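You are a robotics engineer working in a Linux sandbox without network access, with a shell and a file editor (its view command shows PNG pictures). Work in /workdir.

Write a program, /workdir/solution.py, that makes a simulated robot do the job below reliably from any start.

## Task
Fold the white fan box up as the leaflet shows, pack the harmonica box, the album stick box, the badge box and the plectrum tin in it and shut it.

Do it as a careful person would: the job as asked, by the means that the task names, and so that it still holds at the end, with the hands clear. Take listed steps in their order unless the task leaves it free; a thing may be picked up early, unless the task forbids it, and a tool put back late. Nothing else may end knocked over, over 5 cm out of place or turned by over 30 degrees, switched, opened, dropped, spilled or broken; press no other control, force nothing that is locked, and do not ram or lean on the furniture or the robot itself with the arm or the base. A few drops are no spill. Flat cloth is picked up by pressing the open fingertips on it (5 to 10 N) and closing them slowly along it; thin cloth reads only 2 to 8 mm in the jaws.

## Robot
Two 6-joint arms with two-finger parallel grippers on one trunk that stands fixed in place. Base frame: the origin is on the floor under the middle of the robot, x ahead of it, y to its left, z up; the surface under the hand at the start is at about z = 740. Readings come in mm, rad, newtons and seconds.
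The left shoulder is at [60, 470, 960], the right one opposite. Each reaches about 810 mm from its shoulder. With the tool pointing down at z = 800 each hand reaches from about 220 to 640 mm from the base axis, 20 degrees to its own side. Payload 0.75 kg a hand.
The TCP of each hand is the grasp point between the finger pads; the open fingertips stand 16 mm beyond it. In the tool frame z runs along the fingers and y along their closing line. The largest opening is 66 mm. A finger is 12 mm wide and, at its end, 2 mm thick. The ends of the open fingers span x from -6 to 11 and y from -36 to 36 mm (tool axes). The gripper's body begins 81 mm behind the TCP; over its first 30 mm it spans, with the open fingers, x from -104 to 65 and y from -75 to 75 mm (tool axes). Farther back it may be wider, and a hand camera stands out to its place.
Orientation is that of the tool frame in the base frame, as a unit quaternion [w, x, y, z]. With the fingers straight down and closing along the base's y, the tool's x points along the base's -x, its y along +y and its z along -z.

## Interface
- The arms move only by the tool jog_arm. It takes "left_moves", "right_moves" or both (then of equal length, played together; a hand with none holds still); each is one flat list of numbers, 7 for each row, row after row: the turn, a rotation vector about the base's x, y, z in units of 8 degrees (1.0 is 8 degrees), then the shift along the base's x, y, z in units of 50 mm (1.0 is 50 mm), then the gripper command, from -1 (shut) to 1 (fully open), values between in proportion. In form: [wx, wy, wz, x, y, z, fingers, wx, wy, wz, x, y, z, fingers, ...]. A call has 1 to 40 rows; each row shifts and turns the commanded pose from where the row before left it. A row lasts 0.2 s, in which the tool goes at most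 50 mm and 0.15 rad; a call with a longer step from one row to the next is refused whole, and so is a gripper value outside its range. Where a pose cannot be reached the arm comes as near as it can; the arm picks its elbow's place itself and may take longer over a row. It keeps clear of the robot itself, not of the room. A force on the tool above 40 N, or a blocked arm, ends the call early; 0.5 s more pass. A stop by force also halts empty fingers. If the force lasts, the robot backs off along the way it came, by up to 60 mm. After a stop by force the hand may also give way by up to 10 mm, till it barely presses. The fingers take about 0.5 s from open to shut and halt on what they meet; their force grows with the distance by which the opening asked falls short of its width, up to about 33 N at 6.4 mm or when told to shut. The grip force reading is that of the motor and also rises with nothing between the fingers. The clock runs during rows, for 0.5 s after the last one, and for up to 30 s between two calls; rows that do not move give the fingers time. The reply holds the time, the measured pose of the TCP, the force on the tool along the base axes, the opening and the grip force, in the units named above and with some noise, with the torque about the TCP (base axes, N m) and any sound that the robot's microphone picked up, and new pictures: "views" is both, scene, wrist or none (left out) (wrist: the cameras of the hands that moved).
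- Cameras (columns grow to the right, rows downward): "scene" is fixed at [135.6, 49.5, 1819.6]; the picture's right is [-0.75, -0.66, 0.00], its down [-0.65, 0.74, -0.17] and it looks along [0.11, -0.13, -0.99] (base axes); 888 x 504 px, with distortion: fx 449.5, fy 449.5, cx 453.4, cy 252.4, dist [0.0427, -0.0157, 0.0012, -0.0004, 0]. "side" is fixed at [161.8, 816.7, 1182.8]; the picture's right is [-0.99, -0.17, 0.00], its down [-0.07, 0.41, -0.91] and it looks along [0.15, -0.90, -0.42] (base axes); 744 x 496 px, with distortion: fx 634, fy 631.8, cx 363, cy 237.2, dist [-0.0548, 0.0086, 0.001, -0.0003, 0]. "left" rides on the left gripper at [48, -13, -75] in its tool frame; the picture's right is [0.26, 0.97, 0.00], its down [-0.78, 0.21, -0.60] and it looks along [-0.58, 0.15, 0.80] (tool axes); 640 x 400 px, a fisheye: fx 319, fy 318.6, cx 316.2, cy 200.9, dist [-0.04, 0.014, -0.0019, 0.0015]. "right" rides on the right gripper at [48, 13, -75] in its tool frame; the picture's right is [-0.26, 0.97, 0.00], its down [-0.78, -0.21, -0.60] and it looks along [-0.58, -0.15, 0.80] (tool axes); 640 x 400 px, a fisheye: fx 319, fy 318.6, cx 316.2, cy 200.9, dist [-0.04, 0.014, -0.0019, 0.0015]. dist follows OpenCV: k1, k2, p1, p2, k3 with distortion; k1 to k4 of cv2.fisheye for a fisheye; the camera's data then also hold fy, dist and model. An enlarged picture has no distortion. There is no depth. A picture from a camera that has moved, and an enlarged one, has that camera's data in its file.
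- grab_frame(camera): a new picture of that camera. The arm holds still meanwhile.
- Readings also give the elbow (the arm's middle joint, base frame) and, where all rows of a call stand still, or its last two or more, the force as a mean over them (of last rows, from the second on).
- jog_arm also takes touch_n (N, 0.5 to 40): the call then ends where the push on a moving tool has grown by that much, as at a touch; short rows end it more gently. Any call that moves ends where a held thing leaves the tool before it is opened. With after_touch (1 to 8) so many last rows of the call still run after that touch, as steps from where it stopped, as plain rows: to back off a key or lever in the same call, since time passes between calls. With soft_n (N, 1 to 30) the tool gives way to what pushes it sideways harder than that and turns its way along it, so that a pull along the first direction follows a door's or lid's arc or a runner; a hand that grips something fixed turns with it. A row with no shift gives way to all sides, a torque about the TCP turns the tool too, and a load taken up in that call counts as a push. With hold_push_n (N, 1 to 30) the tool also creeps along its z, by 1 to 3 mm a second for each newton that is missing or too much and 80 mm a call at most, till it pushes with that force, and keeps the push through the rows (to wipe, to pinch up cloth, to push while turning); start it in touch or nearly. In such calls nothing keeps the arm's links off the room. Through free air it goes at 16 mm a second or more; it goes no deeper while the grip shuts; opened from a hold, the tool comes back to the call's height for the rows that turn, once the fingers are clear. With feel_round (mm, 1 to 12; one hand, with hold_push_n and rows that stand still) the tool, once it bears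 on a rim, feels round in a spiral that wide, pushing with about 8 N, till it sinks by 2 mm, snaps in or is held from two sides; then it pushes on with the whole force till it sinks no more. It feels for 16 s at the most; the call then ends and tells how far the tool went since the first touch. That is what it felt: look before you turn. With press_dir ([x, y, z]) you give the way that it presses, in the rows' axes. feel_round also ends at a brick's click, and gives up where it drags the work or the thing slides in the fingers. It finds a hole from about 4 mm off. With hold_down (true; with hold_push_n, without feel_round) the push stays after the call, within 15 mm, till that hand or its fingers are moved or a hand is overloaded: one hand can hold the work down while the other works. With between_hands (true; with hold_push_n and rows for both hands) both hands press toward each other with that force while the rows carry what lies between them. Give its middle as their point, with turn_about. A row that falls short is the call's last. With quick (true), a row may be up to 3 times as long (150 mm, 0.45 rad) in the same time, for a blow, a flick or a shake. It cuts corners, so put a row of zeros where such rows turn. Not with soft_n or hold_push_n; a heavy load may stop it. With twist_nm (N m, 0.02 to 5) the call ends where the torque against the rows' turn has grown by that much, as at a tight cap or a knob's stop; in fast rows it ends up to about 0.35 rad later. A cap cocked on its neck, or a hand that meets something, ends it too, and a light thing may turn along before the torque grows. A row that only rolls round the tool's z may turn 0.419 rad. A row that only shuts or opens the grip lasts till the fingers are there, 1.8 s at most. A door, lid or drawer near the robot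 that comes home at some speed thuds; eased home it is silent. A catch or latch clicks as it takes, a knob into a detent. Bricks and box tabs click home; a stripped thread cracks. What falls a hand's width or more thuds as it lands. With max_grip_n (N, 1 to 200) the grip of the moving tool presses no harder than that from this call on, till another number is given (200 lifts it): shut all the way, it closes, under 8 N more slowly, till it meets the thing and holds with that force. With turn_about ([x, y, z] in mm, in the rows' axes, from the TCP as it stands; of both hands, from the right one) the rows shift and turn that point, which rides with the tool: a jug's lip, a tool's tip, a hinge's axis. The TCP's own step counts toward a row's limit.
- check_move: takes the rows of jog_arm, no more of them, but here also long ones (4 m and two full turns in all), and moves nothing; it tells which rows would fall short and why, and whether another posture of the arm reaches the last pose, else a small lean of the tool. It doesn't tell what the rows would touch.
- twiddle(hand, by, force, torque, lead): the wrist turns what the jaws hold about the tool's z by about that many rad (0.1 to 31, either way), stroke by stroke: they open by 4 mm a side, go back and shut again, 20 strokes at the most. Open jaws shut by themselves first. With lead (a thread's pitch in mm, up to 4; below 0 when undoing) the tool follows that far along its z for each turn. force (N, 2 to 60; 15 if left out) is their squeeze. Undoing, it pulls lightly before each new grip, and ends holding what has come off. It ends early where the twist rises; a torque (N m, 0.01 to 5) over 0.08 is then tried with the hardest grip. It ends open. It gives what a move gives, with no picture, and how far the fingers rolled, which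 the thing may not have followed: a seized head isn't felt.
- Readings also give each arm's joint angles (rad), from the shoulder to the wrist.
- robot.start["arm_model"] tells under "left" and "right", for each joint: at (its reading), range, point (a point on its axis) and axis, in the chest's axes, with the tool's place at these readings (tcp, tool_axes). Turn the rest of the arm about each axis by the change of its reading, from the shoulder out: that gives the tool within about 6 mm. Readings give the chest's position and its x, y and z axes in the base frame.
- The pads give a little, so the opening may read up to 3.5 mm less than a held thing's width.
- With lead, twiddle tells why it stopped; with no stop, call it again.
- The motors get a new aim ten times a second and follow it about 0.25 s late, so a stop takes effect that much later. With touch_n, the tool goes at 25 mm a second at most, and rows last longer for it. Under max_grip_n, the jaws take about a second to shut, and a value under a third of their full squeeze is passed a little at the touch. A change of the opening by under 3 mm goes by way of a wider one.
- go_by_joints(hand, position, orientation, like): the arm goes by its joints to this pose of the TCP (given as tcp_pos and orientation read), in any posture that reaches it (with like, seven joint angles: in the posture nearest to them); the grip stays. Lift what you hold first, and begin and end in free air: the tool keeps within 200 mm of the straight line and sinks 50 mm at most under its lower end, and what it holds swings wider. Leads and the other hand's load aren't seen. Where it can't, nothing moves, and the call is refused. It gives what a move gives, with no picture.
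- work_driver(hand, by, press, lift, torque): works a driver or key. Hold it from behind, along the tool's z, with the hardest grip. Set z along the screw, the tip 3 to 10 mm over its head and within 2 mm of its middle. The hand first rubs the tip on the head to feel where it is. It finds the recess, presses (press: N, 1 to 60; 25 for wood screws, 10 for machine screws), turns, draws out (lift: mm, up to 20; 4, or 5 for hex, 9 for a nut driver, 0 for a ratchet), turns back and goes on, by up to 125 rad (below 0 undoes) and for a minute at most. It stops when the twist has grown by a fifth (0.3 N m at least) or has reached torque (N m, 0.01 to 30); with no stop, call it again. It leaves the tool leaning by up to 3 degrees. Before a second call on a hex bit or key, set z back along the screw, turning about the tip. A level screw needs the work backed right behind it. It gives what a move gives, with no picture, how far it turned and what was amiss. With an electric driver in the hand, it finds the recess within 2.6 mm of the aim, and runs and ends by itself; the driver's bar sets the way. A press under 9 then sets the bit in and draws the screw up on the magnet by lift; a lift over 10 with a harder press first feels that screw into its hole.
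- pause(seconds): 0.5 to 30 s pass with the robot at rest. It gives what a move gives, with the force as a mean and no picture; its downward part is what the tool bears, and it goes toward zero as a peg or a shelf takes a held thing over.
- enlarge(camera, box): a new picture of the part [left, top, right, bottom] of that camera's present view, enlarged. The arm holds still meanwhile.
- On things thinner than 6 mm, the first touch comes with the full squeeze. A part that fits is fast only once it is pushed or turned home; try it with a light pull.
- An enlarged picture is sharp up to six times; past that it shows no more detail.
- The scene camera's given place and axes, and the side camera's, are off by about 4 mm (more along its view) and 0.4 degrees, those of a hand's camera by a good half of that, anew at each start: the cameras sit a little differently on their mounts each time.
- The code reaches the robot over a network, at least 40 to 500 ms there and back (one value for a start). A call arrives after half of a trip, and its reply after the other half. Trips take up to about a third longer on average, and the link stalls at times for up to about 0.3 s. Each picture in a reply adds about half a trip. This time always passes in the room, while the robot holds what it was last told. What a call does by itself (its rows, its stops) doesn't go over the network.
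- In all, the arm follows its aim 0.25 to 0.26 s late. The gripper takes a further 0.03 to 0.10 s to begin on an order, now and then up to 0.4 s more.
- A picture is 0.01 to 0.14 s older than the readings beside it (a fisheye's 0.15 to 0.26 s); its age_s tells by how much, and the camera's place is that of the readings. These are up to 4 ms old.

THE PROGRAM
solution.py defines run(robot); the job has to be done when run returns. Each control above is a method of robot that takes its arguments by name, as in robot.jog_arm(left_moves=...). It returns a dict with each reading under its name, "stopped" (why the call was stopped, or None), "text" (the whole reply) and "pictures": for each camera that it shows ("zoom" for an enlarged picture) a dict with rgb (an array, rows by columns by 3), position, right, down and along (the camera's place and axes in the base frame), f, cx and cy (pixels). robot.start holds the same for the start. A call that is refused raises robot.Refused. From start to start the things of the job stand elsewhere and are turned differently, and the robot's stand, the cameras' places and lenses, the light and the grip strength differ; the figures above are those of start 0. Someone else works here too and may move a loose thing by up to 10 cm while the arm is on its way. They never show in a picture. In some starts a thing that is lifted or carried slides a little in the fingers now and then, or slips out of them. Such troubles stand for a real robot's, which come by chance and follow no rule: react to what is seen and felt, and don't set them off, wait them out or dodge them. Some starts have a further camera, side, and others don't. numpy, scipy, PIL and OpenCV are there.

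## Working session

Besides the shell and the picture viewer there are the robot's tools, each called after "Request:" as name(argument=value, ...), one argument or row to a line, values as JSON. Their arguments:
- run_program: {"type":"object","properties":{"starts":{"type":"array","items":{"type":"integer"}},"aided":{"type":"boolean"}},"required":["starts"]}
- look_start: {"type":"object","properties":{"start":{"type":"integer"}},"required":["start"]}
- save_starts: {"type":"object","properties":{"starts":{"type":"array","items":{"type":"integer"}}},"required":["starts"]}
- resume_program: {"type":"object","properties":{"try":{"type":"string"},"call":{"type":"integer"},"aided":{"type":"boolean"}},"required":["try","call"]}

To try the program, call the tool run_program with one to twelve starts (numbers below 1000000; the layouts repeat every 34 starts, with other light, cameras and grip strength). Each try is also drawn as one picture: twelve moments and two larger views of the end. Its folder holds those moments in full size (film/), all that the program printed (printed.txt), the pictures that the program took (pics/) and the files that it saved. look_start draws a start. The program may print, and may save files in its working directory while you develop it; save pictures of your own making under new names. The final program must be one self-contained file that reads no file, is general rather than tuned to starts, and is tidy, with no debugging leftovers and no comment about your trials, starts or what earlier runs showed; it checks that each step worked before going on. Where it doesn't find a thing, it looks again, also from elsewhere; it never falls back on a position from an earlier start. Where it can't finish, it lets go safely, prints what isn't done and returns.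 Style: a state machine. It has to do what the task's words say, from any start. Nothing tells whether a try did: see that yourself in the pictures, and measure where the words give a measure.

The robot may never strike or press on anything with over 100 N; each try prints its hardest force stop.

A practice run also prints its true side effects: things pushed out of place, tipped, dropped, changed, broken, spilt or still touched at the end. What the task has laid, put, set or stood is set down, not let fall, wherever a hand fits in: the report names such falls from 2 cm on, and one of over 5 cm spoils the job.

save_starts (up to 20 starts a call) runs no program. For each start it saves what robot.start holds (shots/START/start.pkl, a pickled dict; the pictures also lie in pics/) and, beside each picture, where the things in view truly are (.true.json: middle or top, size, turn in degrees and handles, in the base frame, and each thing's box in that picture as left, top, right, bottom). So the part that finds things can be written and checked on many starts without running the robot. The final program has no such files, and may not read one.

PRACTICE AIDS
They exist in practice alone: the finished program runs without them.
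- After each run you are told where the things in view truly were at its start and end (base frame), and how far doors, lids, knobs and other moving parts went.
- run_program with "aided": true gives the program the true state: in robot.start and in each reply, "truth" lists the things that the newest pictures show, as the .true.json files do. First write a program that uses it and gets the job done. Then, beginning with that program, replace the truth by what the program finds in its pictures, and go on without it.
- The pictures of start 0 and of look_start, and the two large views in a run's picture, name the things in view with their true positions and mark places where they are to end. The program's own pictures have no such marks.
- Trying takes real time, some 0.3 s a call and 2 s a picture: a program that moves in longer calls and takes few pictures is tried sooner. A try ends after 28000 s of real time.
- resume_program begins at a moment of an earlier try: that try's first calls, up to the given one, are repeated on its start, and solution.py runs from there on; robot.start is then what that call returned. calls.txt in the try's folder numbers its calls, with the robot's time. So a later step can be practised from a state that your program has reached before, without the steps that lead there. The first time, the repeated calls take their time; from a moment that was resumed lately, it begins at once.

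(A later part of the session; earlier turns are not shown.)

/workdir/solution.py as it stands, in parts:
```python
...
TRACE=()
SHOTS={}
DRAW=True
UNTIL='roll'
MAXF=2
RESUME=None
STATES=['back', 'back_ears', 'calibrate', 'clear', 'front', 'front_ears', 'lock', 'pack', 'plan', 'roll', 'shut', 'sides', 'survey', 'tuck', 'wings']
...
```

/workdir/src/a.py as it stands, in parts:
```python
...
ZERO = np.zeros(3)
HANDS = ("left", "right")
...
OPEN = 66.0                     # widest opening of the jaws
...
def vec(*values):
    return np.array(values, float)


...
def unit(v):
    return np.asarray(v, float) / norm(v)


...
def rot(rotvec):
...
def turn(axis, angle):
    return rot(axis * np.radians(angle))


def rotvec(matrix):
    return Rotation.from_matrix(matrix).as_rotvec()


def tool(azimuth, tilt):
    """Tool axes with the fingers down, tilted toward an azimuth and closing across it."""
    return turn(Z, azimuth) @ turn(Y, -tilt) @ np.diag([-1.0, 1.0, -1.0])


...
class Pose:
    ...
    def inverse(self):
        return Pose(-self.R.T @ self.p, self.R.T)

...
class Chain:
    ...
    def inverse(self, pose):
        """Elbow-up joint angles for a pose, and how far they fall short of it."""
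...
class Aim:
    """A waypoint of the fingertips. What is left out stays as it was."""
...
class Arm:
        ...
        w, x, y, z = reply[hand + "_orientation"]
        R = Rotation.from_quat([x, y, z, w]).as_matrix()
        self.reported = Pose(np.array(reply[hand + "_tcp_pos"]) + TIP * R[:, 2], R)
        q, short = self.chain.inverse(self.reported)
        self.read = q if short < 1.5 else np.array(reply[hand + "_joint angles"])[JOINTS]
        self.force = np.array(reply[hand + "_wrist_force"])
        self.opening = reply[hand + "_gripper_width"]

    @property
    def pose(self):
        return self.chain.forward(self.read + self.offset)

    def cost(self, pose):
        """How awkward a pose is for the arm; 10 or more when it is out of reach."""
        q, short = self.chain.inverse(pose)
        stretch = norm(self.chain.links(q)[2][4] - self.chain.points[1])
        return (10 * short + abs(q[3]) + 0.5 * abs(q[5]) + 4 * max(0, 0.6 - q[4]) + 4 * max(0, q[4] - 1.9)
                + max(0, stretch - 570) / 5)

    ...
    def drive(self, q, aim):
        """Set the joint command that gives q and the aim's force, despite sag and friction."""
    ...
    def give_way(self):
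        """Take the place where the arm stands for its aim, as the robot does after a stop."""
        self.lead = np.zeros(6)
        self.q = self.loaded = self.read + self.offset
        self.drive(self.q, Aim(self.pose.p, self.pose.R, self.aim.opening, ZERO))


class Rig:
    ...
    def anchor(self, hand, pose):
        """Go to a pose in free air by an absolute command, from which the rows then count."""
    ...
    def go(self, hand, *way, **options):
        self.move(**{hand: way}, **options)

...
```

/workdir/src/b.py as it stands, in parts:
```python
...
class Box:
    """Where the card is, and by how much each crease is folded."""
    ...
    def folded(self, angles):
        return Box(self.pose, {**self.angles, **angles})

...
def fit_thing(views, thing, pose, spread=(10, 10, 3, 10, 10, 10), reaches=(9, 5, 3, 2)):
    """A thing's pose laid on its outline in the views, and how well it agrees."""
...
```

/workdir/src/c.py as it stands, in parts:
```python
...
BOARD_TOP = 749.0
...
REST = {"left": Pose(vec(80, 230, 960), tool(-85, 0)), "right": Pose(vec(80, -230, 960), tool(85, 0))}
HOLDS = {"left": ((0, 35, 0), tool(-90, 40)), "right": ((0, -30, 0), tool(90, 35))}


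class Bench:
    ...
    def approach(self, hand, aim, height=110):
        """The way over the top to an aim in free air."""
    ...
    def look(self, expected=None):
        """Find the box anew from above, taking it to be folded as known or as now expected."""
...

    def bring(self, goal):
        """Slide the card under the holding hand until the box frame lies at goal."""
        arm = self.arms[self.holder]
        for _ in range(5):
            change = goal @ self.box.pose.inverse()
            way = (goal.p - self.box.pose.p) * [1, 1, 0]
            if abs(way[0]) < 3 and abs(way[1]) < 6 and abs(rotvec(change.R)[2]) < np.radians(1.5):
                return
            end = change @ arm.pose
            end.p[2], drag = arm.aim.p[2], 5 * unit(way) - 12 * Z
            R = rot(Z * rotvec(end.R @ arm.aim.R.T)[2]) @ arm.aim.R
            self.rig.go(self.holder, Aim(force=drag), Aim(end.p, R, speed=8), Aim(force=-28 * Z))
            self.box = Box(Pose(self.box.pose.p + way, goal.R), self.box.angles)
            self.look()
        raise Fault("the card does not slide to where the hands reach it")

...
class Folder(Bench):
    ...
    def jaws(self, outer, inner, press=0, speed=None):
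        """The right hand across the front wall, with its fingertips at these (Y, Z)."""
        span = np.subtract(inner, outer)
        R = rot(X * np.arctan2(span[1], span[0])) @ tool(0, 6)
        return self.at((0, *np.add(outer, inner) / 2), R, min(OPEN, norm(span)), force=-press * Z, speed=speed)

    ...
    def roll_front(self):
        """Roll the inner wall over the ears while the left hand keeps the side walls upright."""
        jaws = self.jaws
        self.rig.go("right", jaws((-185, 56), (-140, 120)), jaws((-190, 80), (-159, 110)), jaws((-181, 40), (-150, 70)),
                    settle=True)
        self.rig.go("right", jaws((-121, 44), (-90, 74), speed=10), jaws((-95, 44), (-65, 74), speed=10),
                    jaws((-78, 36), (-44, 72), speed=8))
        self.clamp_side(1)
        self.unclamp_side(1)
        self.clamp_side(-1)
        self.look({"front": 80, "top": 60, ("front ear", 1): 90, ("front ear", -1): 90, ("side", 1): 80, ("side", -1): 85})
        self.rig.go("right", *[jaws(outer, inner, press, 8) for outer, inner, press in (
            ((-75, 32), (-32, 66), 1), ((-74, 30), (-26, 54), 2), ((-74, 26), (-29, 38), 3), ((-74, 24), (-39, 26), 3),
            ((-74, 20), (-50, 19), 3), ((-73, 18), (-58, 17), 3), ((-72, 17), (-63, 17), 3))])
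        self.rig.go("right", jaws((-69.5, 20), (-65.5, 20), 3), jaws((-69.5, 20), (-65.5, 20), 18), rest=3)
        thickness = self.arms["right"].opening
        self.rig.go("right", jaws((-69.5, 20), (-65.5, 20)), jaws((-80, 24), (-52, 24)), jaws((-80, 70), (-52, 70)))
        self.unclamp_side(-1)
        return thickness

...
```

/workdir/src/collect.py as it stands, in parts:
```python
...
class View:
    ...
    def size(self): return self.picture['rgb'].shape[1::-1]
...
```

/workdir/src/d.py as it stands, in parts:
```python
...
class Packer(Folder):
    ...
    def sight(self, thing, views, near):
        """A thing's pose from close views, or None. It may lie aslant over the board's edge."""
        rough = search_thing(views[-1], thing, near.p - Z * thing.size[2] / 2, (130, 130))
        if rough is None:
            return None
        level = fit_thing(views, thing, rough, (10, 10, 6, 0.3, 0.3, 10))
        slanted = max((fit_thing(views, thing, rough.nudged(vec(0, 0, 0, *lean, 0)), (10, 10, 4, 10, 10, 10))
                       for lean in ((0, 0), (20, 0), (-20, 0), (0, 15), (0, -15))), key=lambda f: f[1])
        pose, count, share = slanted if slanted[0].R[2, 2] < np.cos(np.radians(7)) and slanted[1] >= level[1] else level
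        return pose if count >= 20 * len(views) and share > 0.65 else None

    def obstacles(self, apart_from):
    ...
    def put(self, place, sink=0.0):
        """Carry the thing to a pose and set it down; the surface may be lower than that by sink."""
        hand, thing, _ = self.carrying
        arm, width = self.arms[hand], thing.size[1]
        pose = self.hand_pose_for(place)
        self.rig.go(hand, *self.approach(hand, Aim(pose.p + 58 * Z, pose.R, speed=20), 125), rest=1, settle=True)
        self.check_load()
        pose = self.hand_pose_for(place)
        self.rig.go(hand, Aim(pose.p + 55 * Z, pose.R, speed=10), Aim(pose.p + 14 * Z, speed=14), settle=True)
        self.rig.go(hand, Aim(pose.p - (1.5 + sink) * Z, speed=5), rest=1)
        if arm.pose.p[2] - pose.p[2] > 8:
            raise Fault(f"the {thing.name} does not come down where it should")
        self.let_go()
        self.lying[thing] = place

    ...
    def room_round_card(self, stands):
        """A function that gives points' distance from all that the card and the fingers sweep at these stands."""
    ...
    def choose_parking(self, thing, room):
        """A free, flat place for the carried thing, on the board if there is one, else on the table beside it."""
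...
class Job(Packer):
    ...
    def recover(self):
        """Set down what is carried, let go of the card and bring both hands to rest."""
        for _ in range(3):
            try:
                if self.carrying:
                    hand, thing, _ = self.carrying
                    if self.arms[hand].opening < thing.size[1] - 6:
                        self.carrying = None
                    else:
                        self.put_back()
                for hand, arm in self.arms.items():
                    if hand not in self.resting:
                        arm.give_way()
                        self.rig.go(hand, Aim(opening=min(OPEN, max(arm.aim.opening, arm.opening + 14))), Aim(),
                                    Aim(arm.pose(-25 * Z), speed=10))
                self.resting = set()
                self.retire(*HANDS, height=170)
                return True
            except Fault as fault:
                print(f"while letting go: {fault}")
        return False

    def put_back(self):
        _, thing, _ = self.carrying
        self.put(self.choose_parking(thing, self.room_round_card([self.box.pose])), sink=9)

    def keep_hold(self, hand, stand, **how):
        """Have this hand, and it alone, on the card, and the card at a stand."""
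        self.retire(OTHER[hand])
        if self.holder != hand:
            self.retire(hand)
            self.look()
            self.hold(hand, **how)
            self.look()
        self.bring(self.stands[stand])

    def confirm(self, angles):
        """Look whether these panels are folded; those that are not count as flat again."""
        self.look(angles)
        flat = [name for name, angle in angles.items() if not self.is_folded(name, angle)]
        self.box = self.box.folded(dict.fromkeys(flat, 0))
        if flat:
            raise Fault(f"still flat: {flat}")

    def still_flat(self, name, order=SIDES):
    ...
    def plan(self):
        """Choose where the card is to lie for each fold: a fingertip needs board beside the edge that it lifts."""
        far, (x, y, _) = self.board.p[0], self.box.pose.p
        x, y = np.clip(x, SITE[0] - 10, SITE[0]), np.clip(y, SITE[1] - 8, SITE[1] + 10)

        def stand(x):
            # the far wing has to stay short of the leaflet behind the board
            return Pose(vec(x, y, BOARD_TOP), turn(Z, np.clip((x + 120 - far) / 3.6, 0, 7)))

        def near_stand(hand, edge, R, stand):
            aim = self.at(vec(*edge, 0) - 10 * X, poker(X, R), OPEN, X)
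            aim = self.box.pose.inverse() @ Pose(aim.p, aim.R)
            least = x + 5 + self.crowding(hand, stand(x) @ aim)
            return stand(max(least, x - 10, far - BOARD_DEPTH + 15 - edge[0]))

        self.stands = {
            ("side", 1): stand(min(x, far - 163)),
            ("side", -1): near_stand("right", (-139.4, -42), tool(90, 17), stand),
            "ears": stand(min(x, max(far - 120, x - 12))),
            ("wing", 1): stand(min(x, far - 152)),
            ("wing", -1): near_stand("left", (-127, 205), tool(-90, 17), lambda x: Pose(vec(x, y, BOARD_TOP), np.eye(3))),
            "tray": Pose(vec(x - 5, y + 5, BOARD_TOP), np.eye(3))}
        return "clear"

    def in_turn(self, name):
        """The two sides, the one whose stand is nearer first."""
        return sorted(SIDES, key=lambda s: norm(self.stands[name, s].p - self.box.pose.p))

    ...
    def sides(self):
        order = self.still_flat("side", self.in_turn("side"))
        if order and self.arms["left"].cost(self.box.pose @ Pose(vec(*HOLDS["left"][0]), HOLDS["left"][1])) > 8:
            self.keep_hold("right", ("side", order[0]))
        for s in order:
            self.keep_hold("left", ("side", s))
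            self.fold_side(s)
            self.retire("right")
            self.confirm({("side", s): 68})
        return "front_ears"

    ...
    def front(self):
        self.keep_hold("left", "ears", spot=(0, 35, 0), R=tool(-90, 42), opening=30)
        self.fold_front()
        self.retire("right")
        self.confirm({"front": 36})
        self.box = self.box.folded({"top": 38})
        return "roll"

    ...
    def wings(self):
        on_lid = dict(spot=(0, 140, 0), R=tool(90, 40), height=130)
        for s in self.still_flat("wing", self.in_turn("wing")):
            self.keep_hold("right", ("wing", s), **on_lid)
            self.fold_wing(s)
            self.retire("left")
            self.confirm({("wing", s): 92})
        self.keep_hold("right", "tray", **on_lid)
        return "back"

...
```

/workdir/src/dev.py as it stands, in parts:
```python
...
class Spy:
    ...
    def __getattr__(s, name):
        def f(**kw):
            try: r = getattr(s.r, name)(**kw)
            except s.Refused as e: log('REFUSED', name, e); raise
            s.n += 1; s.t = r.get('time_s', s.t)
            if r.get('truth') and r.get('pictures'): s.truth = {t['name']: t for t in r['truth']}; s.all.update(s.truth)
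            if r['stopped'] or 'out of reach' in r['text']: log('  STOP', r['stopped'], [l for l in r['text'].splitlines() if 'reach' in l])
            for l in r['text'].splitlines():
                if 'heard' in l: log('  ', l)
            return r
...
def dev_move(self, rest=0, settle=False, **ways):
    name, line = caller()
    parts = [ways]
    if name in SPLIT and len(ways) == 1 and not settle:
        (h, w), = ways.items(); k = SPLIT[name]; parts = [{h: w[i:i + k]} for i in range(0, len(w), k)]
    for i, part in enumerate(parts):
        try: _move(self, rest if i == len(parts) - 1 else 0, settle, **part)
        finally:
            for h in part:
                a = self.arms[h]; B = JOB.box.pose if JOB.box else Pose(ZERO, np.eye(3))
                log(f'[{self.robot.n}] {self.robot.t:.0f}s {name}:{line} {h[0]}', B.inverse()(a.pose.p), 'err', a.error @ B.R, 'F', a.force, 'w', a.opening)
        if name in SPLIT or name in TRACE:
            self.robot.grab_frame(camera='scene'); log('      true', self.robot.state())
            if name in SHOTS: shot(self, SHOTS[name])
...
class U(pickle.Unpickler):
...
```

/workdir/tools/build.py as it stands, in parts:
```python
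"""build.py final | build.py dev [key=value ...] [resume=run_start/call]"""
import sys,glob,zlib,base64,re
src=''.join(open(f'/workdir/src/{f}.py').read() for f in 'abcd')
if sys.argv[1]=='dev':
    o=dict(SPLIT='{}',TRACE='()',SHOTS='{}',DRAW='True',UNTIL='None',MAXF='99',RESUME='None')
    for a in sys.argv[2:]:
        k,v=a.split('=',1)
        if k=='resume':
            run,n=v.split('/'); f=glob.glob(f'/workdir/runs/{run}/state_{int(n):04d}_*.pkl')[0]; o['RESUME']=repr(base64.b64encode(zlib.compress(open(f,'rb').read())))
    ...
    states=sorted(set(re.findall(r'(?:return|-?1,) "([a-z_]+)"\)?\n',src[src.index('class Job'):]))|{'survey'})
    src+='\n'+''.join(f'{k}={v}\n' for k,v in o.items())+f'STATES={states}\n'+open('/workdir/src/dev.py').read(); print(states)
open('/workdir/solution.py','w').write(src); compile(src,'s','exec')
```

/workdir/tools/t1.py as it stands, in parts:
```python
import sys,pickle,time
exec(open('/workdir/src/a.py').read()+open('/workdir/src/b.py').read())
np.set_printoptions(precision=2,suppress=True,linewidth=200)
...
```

```bash
cd /workdir && for s in 0 15 29; do echo S$s; sed -n '/=== front \[/,$p' runs/055_start$s/log.txt | cut -c1-170; done; grep "sight\|load\|put:\|pick:126" runs/055_start15/log.txt
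```

```text
S0
=== front [125] 221s
[126] 224s retire:827 r [  2.6 -31.9 128.6] err [ 2.5 -1.1 -1.1] F [ 0.7 -0.6 -1.9] w 50.0
[128] look [406.  -95.5] -0.2 s-=61 s+=60 fe+=57 fe-=59 be+=61 be-=61 292/0.83 292/0.83 cpu 0.3
      true [410.0, -91.0, 750.0] 0.0 t0 lfe=58 ls=61 lbe=58
[129] 232s hold:854 l [ 1.7 37.9 14.5] err [ 1.7  2.9 -1.1] F [-3.4  2.8  1.5] w 30.7
[130] 234s hold:855 l [ 2.8 36.6  6.9] err [2.8 1.6 0.2] F [ 3.5 -3.1 26.9] w 30.9
[131] look [405.9 -95.7] -0.2 s-=61 s+=60 fe+=57 fe-=59 be+=61 be-=47 254/0.85 253/0.85 cpu 0.3
      true [410.0, -92.0, 750.0] 0.0 t0 rbe=60 lbe=58 rs=61 ls=61 rfe=57 lfe=58
[132] 239s lift_edge:923 r [   4.6 -153.9   33.8] err [ 0.2 -0.3  0.1] F [0.1 0.5 0.5] w 66.1
[132] 239s lift_edge:923 l [ 2.6 36.7  6.9] err [2.5 1.5 0.2] F [ 5.7 -0.8 29.8] w 30.9
[133] 240s touch_edge:905 r [  10.3 -153.8   15.1] err [0.5 0.8 0.7] F [-1.7 -0.4  1.1] w 66.1
[134] 242s touch_edge:906 r [  10.6 -146.6   11.3] err [ 0.9 -0.   1.9] F [-1.  -7.2  1. ] w 66.1
[135] 244s lift_edge:926 r [  10.4 -151.7   15.1] err [-0.4 -0.  -0.7] F [ 2.3  0.8 -2.5] w 66.1
[136] 245s touch_edge:905 r [   9.1 -154.3   13.9] err [-0.6  0.3 -0.4] F [ 2.9  1.6 -1.1] w 66.1
[137] 247s touch_edge:906 r [   9.6 -146.3   11.5] err [-0.1  0.3  2.2] F [-1.4 -9.9  0.8] w 66.1
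[138] 249s lift_edge:930 r [   9.9 -142.2   36.8] err [-0.1 -3.4 -2.5] F [ 0.1 -9.1 -0.5] w 66.1
[139] 252s fold_front:968 r [ 10.6 -65.7  62.4] err [ 0.5 -0.4 -0.4] F [-1.1 -5.   0.9] w 66.1
[140] 257s fold_front:970 r [ 15.7 -91.5  16.6] err [ 6.  -7.1  1.7] F [-2.3 -8.1  3.1] w 66.1
[141] 259s fold_front:973 r [ 15.3 -49.1  51.8] err [ 5.4 -6.6  0. ] F [-2.4 -5.6  2.6] w 66.1
[142] 262s fold_front:975 r [   8.7 -153.3   53.2] err [-1.2  0.1 -1.5] F [ 2.6  1.6 -1. ] w 66.1
[143] 264s retire:827 r [   9.6 -153.6  128.9] err [-0.4 -0.1 -0.7] F [-0.1 -0.2 -1.8] w 66.1
[145] look [404.8 -95.5] 0.0 s-=57 s+=56 fe+=61 fe-=59 be+=61 be-=45 front=48 198/0.75 198/0.75 cpu 0.3
      true [408.0, -91.0, 750.0] 0.0 t0 rbe=60 lbe=58 rs=57 ls=57 fw=33 rfe=61 lfe=58
   white share {'front': 0} 0.0
=== roll [145] 266s
END 145 266.1 [408.0, -91.0, 750.0] 0.0 t0 rbe=60 lbe=58 rs=57 ls=57 fw=33 rfe=61 lfe=58
S15
=== front [128] 210s
[129] 213s retire:827 r [  1.7 -29.6 128.1] err [ 1.3 -0.2 -1.5] F [ 0.9  1.1 -1.5] w 50.2
[131] look [402.5 -79.4] 0.5 s+=63 s-=62 fe+=61 fe-=60 be+=62 be-=62 295/0.87 295/0.87 cpu 0.3
      true [405.0, -76.0, 750.0] 1.0 t0 lfe=60 ls=62 lbe=57
[132] 220s hold:854 l [ 1.5 36.5 15.9] err [1.5 1.5 0.2] F [-3.   3.   1.5] w 30.5
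[133] 222s hold:855 l [ 3.  36.2  9. ] err [3.  1.2 2.3] F [ 4.3 -4.8 24. ] w 30.7
[134] look [402.5 -79.4] 0.5 s+=63 s-=62 fe+=61 fe-=60 be+=62 be-=62 253/0.87 253/0.87 cpu 0.3
      true [405.0, -76.0, 750.0] 1.0 t0 rbe=61 lbe=57 rs=63 ls=62 rfe=61 lfe=60
[135] 227s lift_edge:923 r [   4.4 -155.3   33.2] err [ 0.  -1.6 -0.5] F [ 0.8 -0.4  1.3] w 66.0
[135] 227s lift_edge:923 l [ 3.  36.2  8.7] err [3.  1.2 2. ] F [ 2.4  1.1 31.2] w 30.6
[136] 228s touch_edge:905 r [   9.2 -154.3   15.4] err [-0.6  0.3  1.1] F [-1.2 -1.   1.7] w 66.0
[137] 230s touch_edge:906 r [   9.7 -148.    10.7] err [ 0.  -1.4  1.4] F [ -1.5 -10.3   1.3] w 66.0
[138] 231s lift_edge:926 r [   8.7 -154.    13.6] err [-1.4 -0.9 -1.6] F [ 2.7  1.9 -1.9] w 66.0
[139] 232s touch_edge:905 r [   8.4 -155.2   13.3] err [-1.3 -0.6 -1.1] F [ 1.6  1.9 -2.1] w 66.0
[140] 234s touch_edge:906 r [  10.8 -147.9   10.5] err [ 1.1 -1.3  1.2] F [ -1.4 -10.9   2.9] w 66.0
[141] 236s lift_edge:930 r [  11.3 -143.9   35.4] err [ 0.3 -3.5 -3.3] F [-0.9 -9.3 -1.4] w 66.0
[142] 239s fold_front:968 r [  8.2 -59.2  64.3] err [-2.9  6.1  1.5] F [-2.3 -1.9  0.9] w 66.0
[143] 244s fold_front:970 r [ 18.3 -92.2  15.8] err [ 7.6 -7.8  0.9] F [ -2.8 -10.2   4.4] w 66.0
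[144] 246s fold_front:973 r [ 17.6 -47.3  52.6] err [ 6.6 -4.9  0.9] F [-1.5 -6.1  1.5] w 66.0
[145] 249s fold_front:975 r [  10.9 -153.5   52.4] err [-0.  -0.1 -2.3] F [ 1.8  1.9 -1.6] w 66.0
[146] 251s retire:827 r [  11.9 -154.8  127.6] err [ 1.  -1.3 -2. ] F [ 0.4 -0.4 -2.1] w 66.0
[148] look [401.4 -79.7] 0.7 s+=57 s-=57 fe+=61 fe-=60 be+=62 be-=62 front=46 203/0.76 205/0.76 cpu 0.3
      true [404.0, -76.0, 750.0] 2.0 t0 rbe=61 lbe=57 rs=58 ls=57 fw=35 rfe=61 lfe=60
   white share {'front': 0} 0.0
=== roll [148] 253s
END 148 252.6 [404.0, -76.0, 750.0] 2.0 t0 rbe=61 lbe=57 rs=58 ls=57 fw=35 rfe=61 lfe=60
S29
=== front [120] 217s
[121] 220s retire:827 r [  1.6 -30.5 129.2] err [ 1.  -1.2 -1. ] F [-0.3  1.  -1.5] w 49.7
[123] look [400.3 -80.1] 1.0 s+=59 s-=61 fe+=60 fe-=58 be+=61 be-=59 308/0.84 308/0.84 cpu 0.3
      true [394.0, -79.0, 750.0] 1.0 t0 lfe=58 ls=62 lbe=58
[124] 228s hold:854 l [ 2.2 36.5 15.6] err [ 2.2  1.5 -0. ] F [-2.4  2.   1.9] w 30.3
[125] 230s hold:855 l [ 2.6 36.6  7.9] err [2.6 1.6 1.2] F [ 3.2 -4.  26. ] w 30.5
[126] look [400.3 -80.2] 1.0 s+=59 s-=61 fe+=60 fe-=58 be+=61 be-=60 250/0.85 250/0.85 cpu 0.3
      true [394.0, -79.0, 750.0] 1.0 t0 rbe=60 lbe=58 rs=60 ls=62 rfe=60 lfe=58
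[127] 236s lift_edge:923 r [   5.5 -155.3   33.1] err [ 1.1 -1.6 -0.6] F [-0.1  0.6  1.1] w 66.0
[127] 236s lift_edge:923 l [ 2.3 36.9  7.6] err [2.3 1.8 1. ] F [ 2.1  1.1 31. ] w 30.7
[128] 236s touch_edge:905 r [   9.6 -154.    14.3] err [-0.1  0.6 -0.1] F [-2.5 -0.5  0.8] w 66.0
[129] 238s touch_edge:906 r [   6.8 -146.6    8.5] err [-2.9 -0.  -0.9] F [ -1.7 -10.7  -0.1] w 66.0
[130] 240s lift_edge:926 r [   7.7 -152.7   13.5] err [ 0.4 -1.   0.5] F [ 2.5  1.4 -2.3] w 66.0
[131] 241s touch_edge:905 r [  10.4 -154.6   15.1] err [ 0.7 -0.   0.7] F [-0.9 -0.8 -1.1] w 66.0
[132] 243s touch_edge:906 r [   7.2 -146.8    8.9] err [-2.6 -0.2 -0.4] F [-0.5 -9.5  0.8] w 66.0
[133] 245s lift_edge:930 r [   7.7 -142.6   35.2] err [ 0.3 -3.3 -1.8] F [-1.1 -9.3 -1. ] w 66.0
[134] 249s fold_front:968 r [  6.9 -65.3  62. ] err [-0.7  0.1 -0.8] F [-1.4 -4.8  0.9] w 66.0
[135] 253s fold_front:970 r [ 11.2 -92.5  13.9] err [ 4.1 -8.1 -1. ] F [ -4.5 -11.2   7.1] w 66.0
[136] 256s fold_front:973 r [ 11.  -48.4  50.7] err [ 3.5 -5.9 -1. ] F [-2.  -5.4  1.8] w 66.0
[137] 259s fold_front:975 r [   6.1 -153.9   53. ] err [-1.3 -0.5 -1.6] F [ 3.   1.5 -1.8] w 66.0
[138] 261s retire:827 r [   7.  -155.7  129.3] err [-0.4 -2.2 -0.9] F [-0.4 -0.7 -2.3] w 66.0
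[140] look [399.3 -80.3] 1.2 s+=55 s-=56 fe+=60 fe-=58 be+=62 be-=60 front=48 189/0.76 189/0.76 cpu 0.3
      true [393.0, -79.0, 750.0] 1.0 t0 rbe=60 lbe=58 rs=56 ls=56 fw=34 rfe=60 lfe=58
   white share {'front': 0} 0.0
=== roll [140] 263s
END 140 263.1 [393.0, -79.0, 750.0] 1.0 t0 rbe=60 lbe=58 rs=56 ls=56 fw=34 rfe=60 lfe=58
   sight badge box [ 379.5 -255.3  755.3] yaw 142 tilt [0. 0.] | true [383.0, -252.0, 758.0] 143.0 0
[58] 73s pick:1260 r [ -20.9 -240.2    2.1] err [-2.8 -0.1 -0.7] F [-0.1 -0.4 -0.1] w 42.2
[59] 74s pick:1266 r [ -19.8 -239.2   17.7] err [-1.7  0.9 -0.2] F [ 0.6 -1.  -1.8] w 42.2
[60] 79s put:1297 r [  93.8 -305.2   62.7] err [-0.9 -2.5 -0.5] F [-1.3  0.4  0.8] w 42.2
   load [ 0.9  1.3 -0.6] [-0.   0.1 -0.3]
[62] 81s put:1300 r [  94.1 -300.6   19.5] err [-1.6  0.7  0.8] F [ 0.1 -0.6 -0.3] w 42.2
[63] 82s put:1301 r [  95.1 -301.     1.8] err [-0.5  0.3  7.6] F [-7.6 -3.4 17.8] w 42.2
```

```bash
cd /workdir && python3 - <<'E'
import re
def sub(f,a,b):
    s=open(f).read(); assert s.count(a)==1,(a,s.count(a)); open(f,'w').write(s.replace(a,b))
sub('src/c.py','''    def bring(self, goal):
        """Slide the card under the holding hand until the box frame lies at goal."""
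        arm = self.arms[self.holder]
        for _ in range(5):
            change = goal @ self.box.pose.inverse()
            way = (goal.p - self.box.pose.p) * [1, 1, 0]
            if abs(way[0]) < 3 and abs(way[1]) < 6 and abs(rotvec(change.R)[2]) < np.radians(1.5):
                return
            end = change @ arm.pose
            end.p[2], drag = arm.aim.p[2], 5 * unit(way) - 12 * Z
            R = rot(Z * rotvec(end.R @ arm.aim.R.T)[2]) @ arm.aim.R
            self.rig.go(self.holder, Aim(force=drag), Aim(end.p, R, speed=8), Aim(force=-28 * Z))
            self.box = Box(Pose(self.box.pose.p + way, goal.R), self.box.angles)
            self.look()
''','''    def bring(self, goal, point=ZERO):
        """Slide the card under the holding hand until the box frame, and above all this point of it, lies as at goal."""
        arm, lag = self.arms[self.holder], 3.0
        for slack in (3, 3, 3, 4, 5, 6, 8):
            change = goal @ self.box.pose.inverse()
            way, twist = (goal(point) - self.box.pose(point)) * [1, 1, 0], np.degrees(rotvec(change.R)[2])
            if abs(way[0]) < slack and abs(way[1]) < 2 * slack and abs(twist) < 0.7 * slack:
                return
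            end = change @ arm.pose
            along = unit((end.p - arm.pose.p) * [1, 1, 0] + 1e-6 * X)
            end.p[2] = arm.aim.p[2]
            R = turn(Z, np.clip(twist / 2, -2, 2)) @ rot(Z * rotvec(end.R @ arm.aim.R.T)[2]) @ arm.aim.R
            self.rig.go(self.holder, Aim(force=5 * along - 12 * Z), Aim(end.p + lag * along, R, speed=8), Aim(force=-28 * Z))
            lag = np.clip(-arm.error @ along, 1, 8)
            self.box = Box(goal, self.box.angles)
            self.look()
''')
sub('src/c.py','''        self.rig.go("right", jaws((-185, 56), (-140, 120)), jaws((-190, 80), (-159, 110)), jaws((-181, 40), (-150, 70)),
                    settle=True)
''','''        self.rig.go("right", *self.approach("right", jaws((-190, 80), (-159, 110))), jaws((-181, 40), (-150, 70)), settle=True)
''')
sub('src/d.py','''        pose, count, share = slanted if slanted[0].R[2, 2] < np.cos(np.radians(7)) and slanted[1] >= level[1] else level
        return pose if count >= 20 * len(views) and share > 0.65 else None
''','''        aslant = slanted[0].R[2, 2] < np.cos(np.radians(7)) and slanted[1] >= level[1] + 6 * (len(views) == 1)
        pose, count, share = fit_thing(views[-1:], thing, (slanted if aslant else level)[0], (3, 3, 1, 0.5, 0.5, 3), (4, 2, 2))
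        return pose if count >= 20 and share > 0.65 else None
''')
sub('src/d.py','''                if self.carrying:
                    hand, thing, _ = self.carrying
                    if self.arms[hand].opening < thing.size[1] - 6:
                        self.carrying = None
                    else:
                        self.put_back()
                for hand, arm in self.arms.items():
                    if hand not in self.resting:
                        arm.give_way()
                        self.rig.go(hand, Aim(opening=min(OPEN, max(arm.aim.opening, arm.opening + 14))), Aim(),
                                    Aim(arm.pose(-25 * Z), speed=10))
''','''                if self.carrying:
                    self.put_back()
                for hand, arm in self.arms.items():
                    if hand not in self.resting:
                        self.rig.go(hand, Aim(opening=min(OPEN, max(arm.aim.opening, arm.opening + 14))), rest=2)
                        self.rig.anchor(hand, Pose(arm.pose(-25 * Z), arm.pose.R))
''')
sub('src/d.py','''        _, thing, _ = self.carrying
        self.put(self.choose_parking(thing, self.room_round_card([self.box.pose])), sink=9)
''','''        hand, thing, _ = self.carrying
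        arm = self.arms[hand]
        self.rig.go(hand, Aim(), rest=2)
        if arm.opening < thing.size[1] - 6:
            self.carrying = None
        else:
            self.rig.anchor(hand, Pose(arm.pose.p + 15 * Z, arm.pose.R))
            self.put(self.choose_parking(thing, self.room_round_card([self.box.pose, self.box.pose])), sink=9)
''')
sub('src/d.py','''        self.bring(self.stands[stand])
''','''        self.bring(self.stands[stand], vec(0, 205, 0) if "wing" in stand else ZERO)
''')
sub('src/d.py','''        self.confirm({"front": 36})
        self.box = self.box.folded({"top": 38})
''','''        self.confirm({"front": 35}, top=38)
''')
sub('src/d.py','''    def confirm(self, angles):
        """Look whether these panels are folded; those that are not count as flat again."""
        self.look(angles)
''','''    def confirm(self, angles, **more):
        """Look whether these panels are folded; those that are not count as flat again."""
        self.look({**angles, **more})
''')
sub('src/d.py','''        self.box = self.box.folded(dict.fromkeys(flat, 0))
        if flat:
''','''        if flat:
            self.box = self.box.folded(dict.fromkeys([*flat, *more], 0))
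''')
sub('src/d.py','''            "tray": Pose(vec(x - 5, y + 5, BOARD_TOP), np.eye(3))}
''','''            "tray": Pose(vec(x - 5, y + 5, BOARD_TOP), np.eye(3))}
        for name, hand, (spot, R) in ((("side", -1), "left", HOLDS["left"]), (("wing", -1), "right", LID_HOLD)):
            for _ in range(10):
                if not self.arms[hand].reaches(self.stands[name] @ Pose(vec(*spot) - 25 * Z, R)):
                    self.stands[name].p[1] += 6 if hand == "left" else -6
''')
sub('src/d.py','''        if order and self.arms["left"].cost(self.box.pose @ Pose(vec(*HOLDS["left"][0]), HOLDS["left"][1])) > 8:
''','''        spot, R = HOLDS["left"]
        if order and not self.arms["left"].reaches(self.box.pose @ Pose(vec(*spot) - 20 * Z, R)):
''')
sub('src/d.py','''        on_lid = dict(spot=(0, 140, 0), R=tool(90, 40), height=130)
''','''        on_lid = dict(spot=LID_HOLD[0], R=LID_HOLD[1], height=130)
''')
sub('src/c.py','''HOLDS = {"left": ((0, 35, 0), tool(-90, 40)), "right": ((0, -30, 0), tool(90, 35))}
''','''HOLDS = {"left": ((0, 35, 0), tool(-90, 40)), "right": ((0, -30, 0), tool(90, 35))}
LID_HOLD = (0, 140, 0), tool(90, 40)
''')
sub('src/a.py','''    @property
    def error(self):''','''    def reaches(self, pose):
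        return self.chain.inverse(Pose(pose.p, pose.R))[1] < 1 and self.chain.inverse(pose)[0][1] - self.offset[1] < self.chain.limits[1, 1] - 0.02

    @property
    def error(self):''')
sub('src/dev.py',"'w', a.opening)","'w', a.opening, 'g', self.robot.grip.get(h))")
sub('src/dev.py',"s.n += 1; s.t = r.get('time_s', s.t)","s.n += 1; s.t = r.get('time_s', s.t); s.grip = {h: r.get(h + '_grasp_force') for h in HANDS}")
E
cat > tools/load.py <<'E'
"""offline: load(run, n) -> job ; view(run, job, n, cam)"""
import sys,glob,json,os,numpy as np,cv2
os.makedirs('/tmp/off',exist_ok=True); os.chdir('/tmp/off')
src=''.join(open(f'/workdir/src/{f}.py').read() for f in 'abcd')+'\nSPLIT={};TRACE=();SHOTS={};DRAW=False;UNTIL=None;MAXF=9;RESUME=None;STATES=[]\n'+open('/workdir/src/dev.py').read()
exec(src)
def load(run,n):
    u=U(open(glob.glob(f'/workdir/runs/{run}/state_{n:04d}_*.pkl')[0],'rb')); u.spy=type('S',(),dict(all={},n=0))(); return u.load()[2]
def pic(run,name):
    f=glob.glob(f'/workdir/runs/{run}/pics/{name}.png')[0]; d=json.load(open(f[:-4]+'.json')); d['rgb']=cv2.imread(f)[:,:,::-1].copy(); return d
E
python3 - <<'E'
exec(open('/workdir/tools/load.py').read())
J=load('055_start8',40)
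for h,a in J.arms.items(): print(h,np.degrees(a.offset),a.mount, a.chain.limits[1])
a=J.arms['left']
for x,y in ((408,-90),(408,-129),(450,-90),(497,-98),(497,-80),(497,-60),(497,-40)):
    for tilt in (40,50):
        P=Pose(vec(x,y+35,749+6),tool(-90,tilt)); q,s=a.chain.inverse(P); a.drive(q,Aim(P.p,P.R,50,-32*Z)); 
        q2,s2=a.chain.inverse(Pose(P.p-25*Z,P.R))
        print(x,y,tilt,'q1',round(q[1],3),round(s,1),'cmd',round(a.command[1],3),'low',round(q2[1]-a.offset[1],3),round(s2,1))
E
ls runs/055_start8/pics | sed -n 40,70p | tr '\n' ' '
```

```text
left [-1.2 -0.   0.   3.  -2.1 -0.4] [ 0.3  0.1 -2.6 -0.2  0.1  0.1] [-1.8  1.2]
right [-0.9  0.1 -0.3  2.4 -2.   0.2] [-0.3  2.6  3.7 -0.1  0.2  0.1] [-1.8  1.2]
408 -90 40 q1 0.923 0.1 cmd 0.976 low 0.979 0.1
408 -90 50 q1 0.928 0.1 cmd 0.98 low 0.988 0.1
408 -129 40 q1 1.023 0.1 cmd 1.079 low 1.077 0.1
408 -129 50 q1 1.011 0.1 cmd 1.039 low 1.07 0.1
450 -90 40 q1 1.02 0.1 cmd 1.075 low 1.075 0.1
450 -90 50 q1 1.015 0.1 cmd 1.043 low 1.074 0.1
497 -98 40 q1 1.203 1.8 cmd 1.26 low 1.206 10.5
497 -98 50 q1 1.173 0.1 cmd 1.202 low 1.209 5.2
497 -80 40 q1 1.143 0.1 cmd 1.171 low 1.198 0.1
497 -80 50 q1 1.121 0.1 cmd 1.15 low 1.181 0.1
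497 -60 40 q1 1.081 0.1 cmd 1.108 low 1.136 0.1
497 -60 50 q1 1.073 0.1 cmd 1.1 low 1.132 0.1
497 -40 40 q1 1.03 0.1 cmd 1.056 low 1.084 0.1
497 -40 50 q1 1.032 0.1 cmd 1.074 low 1.091 0.1
040_right.png 044_zoom.json 044_zoom.png 048_scene.json 048_scene.png 049_zoom.json 049_zoom.png 050_scene.json 050_scene.png 051_zoom.json 051_zoom.png 052_scene.json 052_scene.png 053_zoom.json 053_zoom.png 054_scene.json 054_scene.png 055_zoom.json 055_zoom.png 056_scene.json 056_scene.png 057_zoom.json 057_zoom.png 058_scene.json 058_scene.png 059_zoom.json 059_zoom.png 062_left.json 062_left.png 064_left.json 064_left.png 
```

```bash
cd /workdir && python3 - <<'E'
def sub(f,a,b):
    s=open(f).read(); assert s.count(a)==1,(a,s.count(a)); open(f,'w').write(s.replace(a,b))
sub('src/a.py','''        return self.chain.inverse(Pose(pose.p, pose.R))[1] < 1 and self.chain.inverse(pose)[0][1] - self.offset[1] < self.chain.limits[1, 1] - 0.02
''','''        q, short = self.chain.inverse(pose)
        return short < 1 and q[1] - self.offset[1] < self.chain.limits[1, 1] - 0.03
''')
E
cat > tools/sub.py <<'E'
def sub(f,a,b):
    f='/workdir/src/'+f+'.py'; s=open(f).read(); assert s.count(a)==1,(a,s.count(a)); open(f,'w').write(s.replace(a,b))
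E
python3 tools/build.py dev UNTIL=tuck MAXF=1 SPLIT="{'roll_front':1}" TRACE="('clamp_side','unclamp_side')" SHOTS="{'roll_front':('side',(0,-50,35),75)}"
```

```text
['back', 'back_ears', 'calibrate', 'clear', 'front', 'front_ears', 'lock', 'pack', 'plan', 'roll', 'shut', 'sides', 'survey', 'tuck', 'wings']
```

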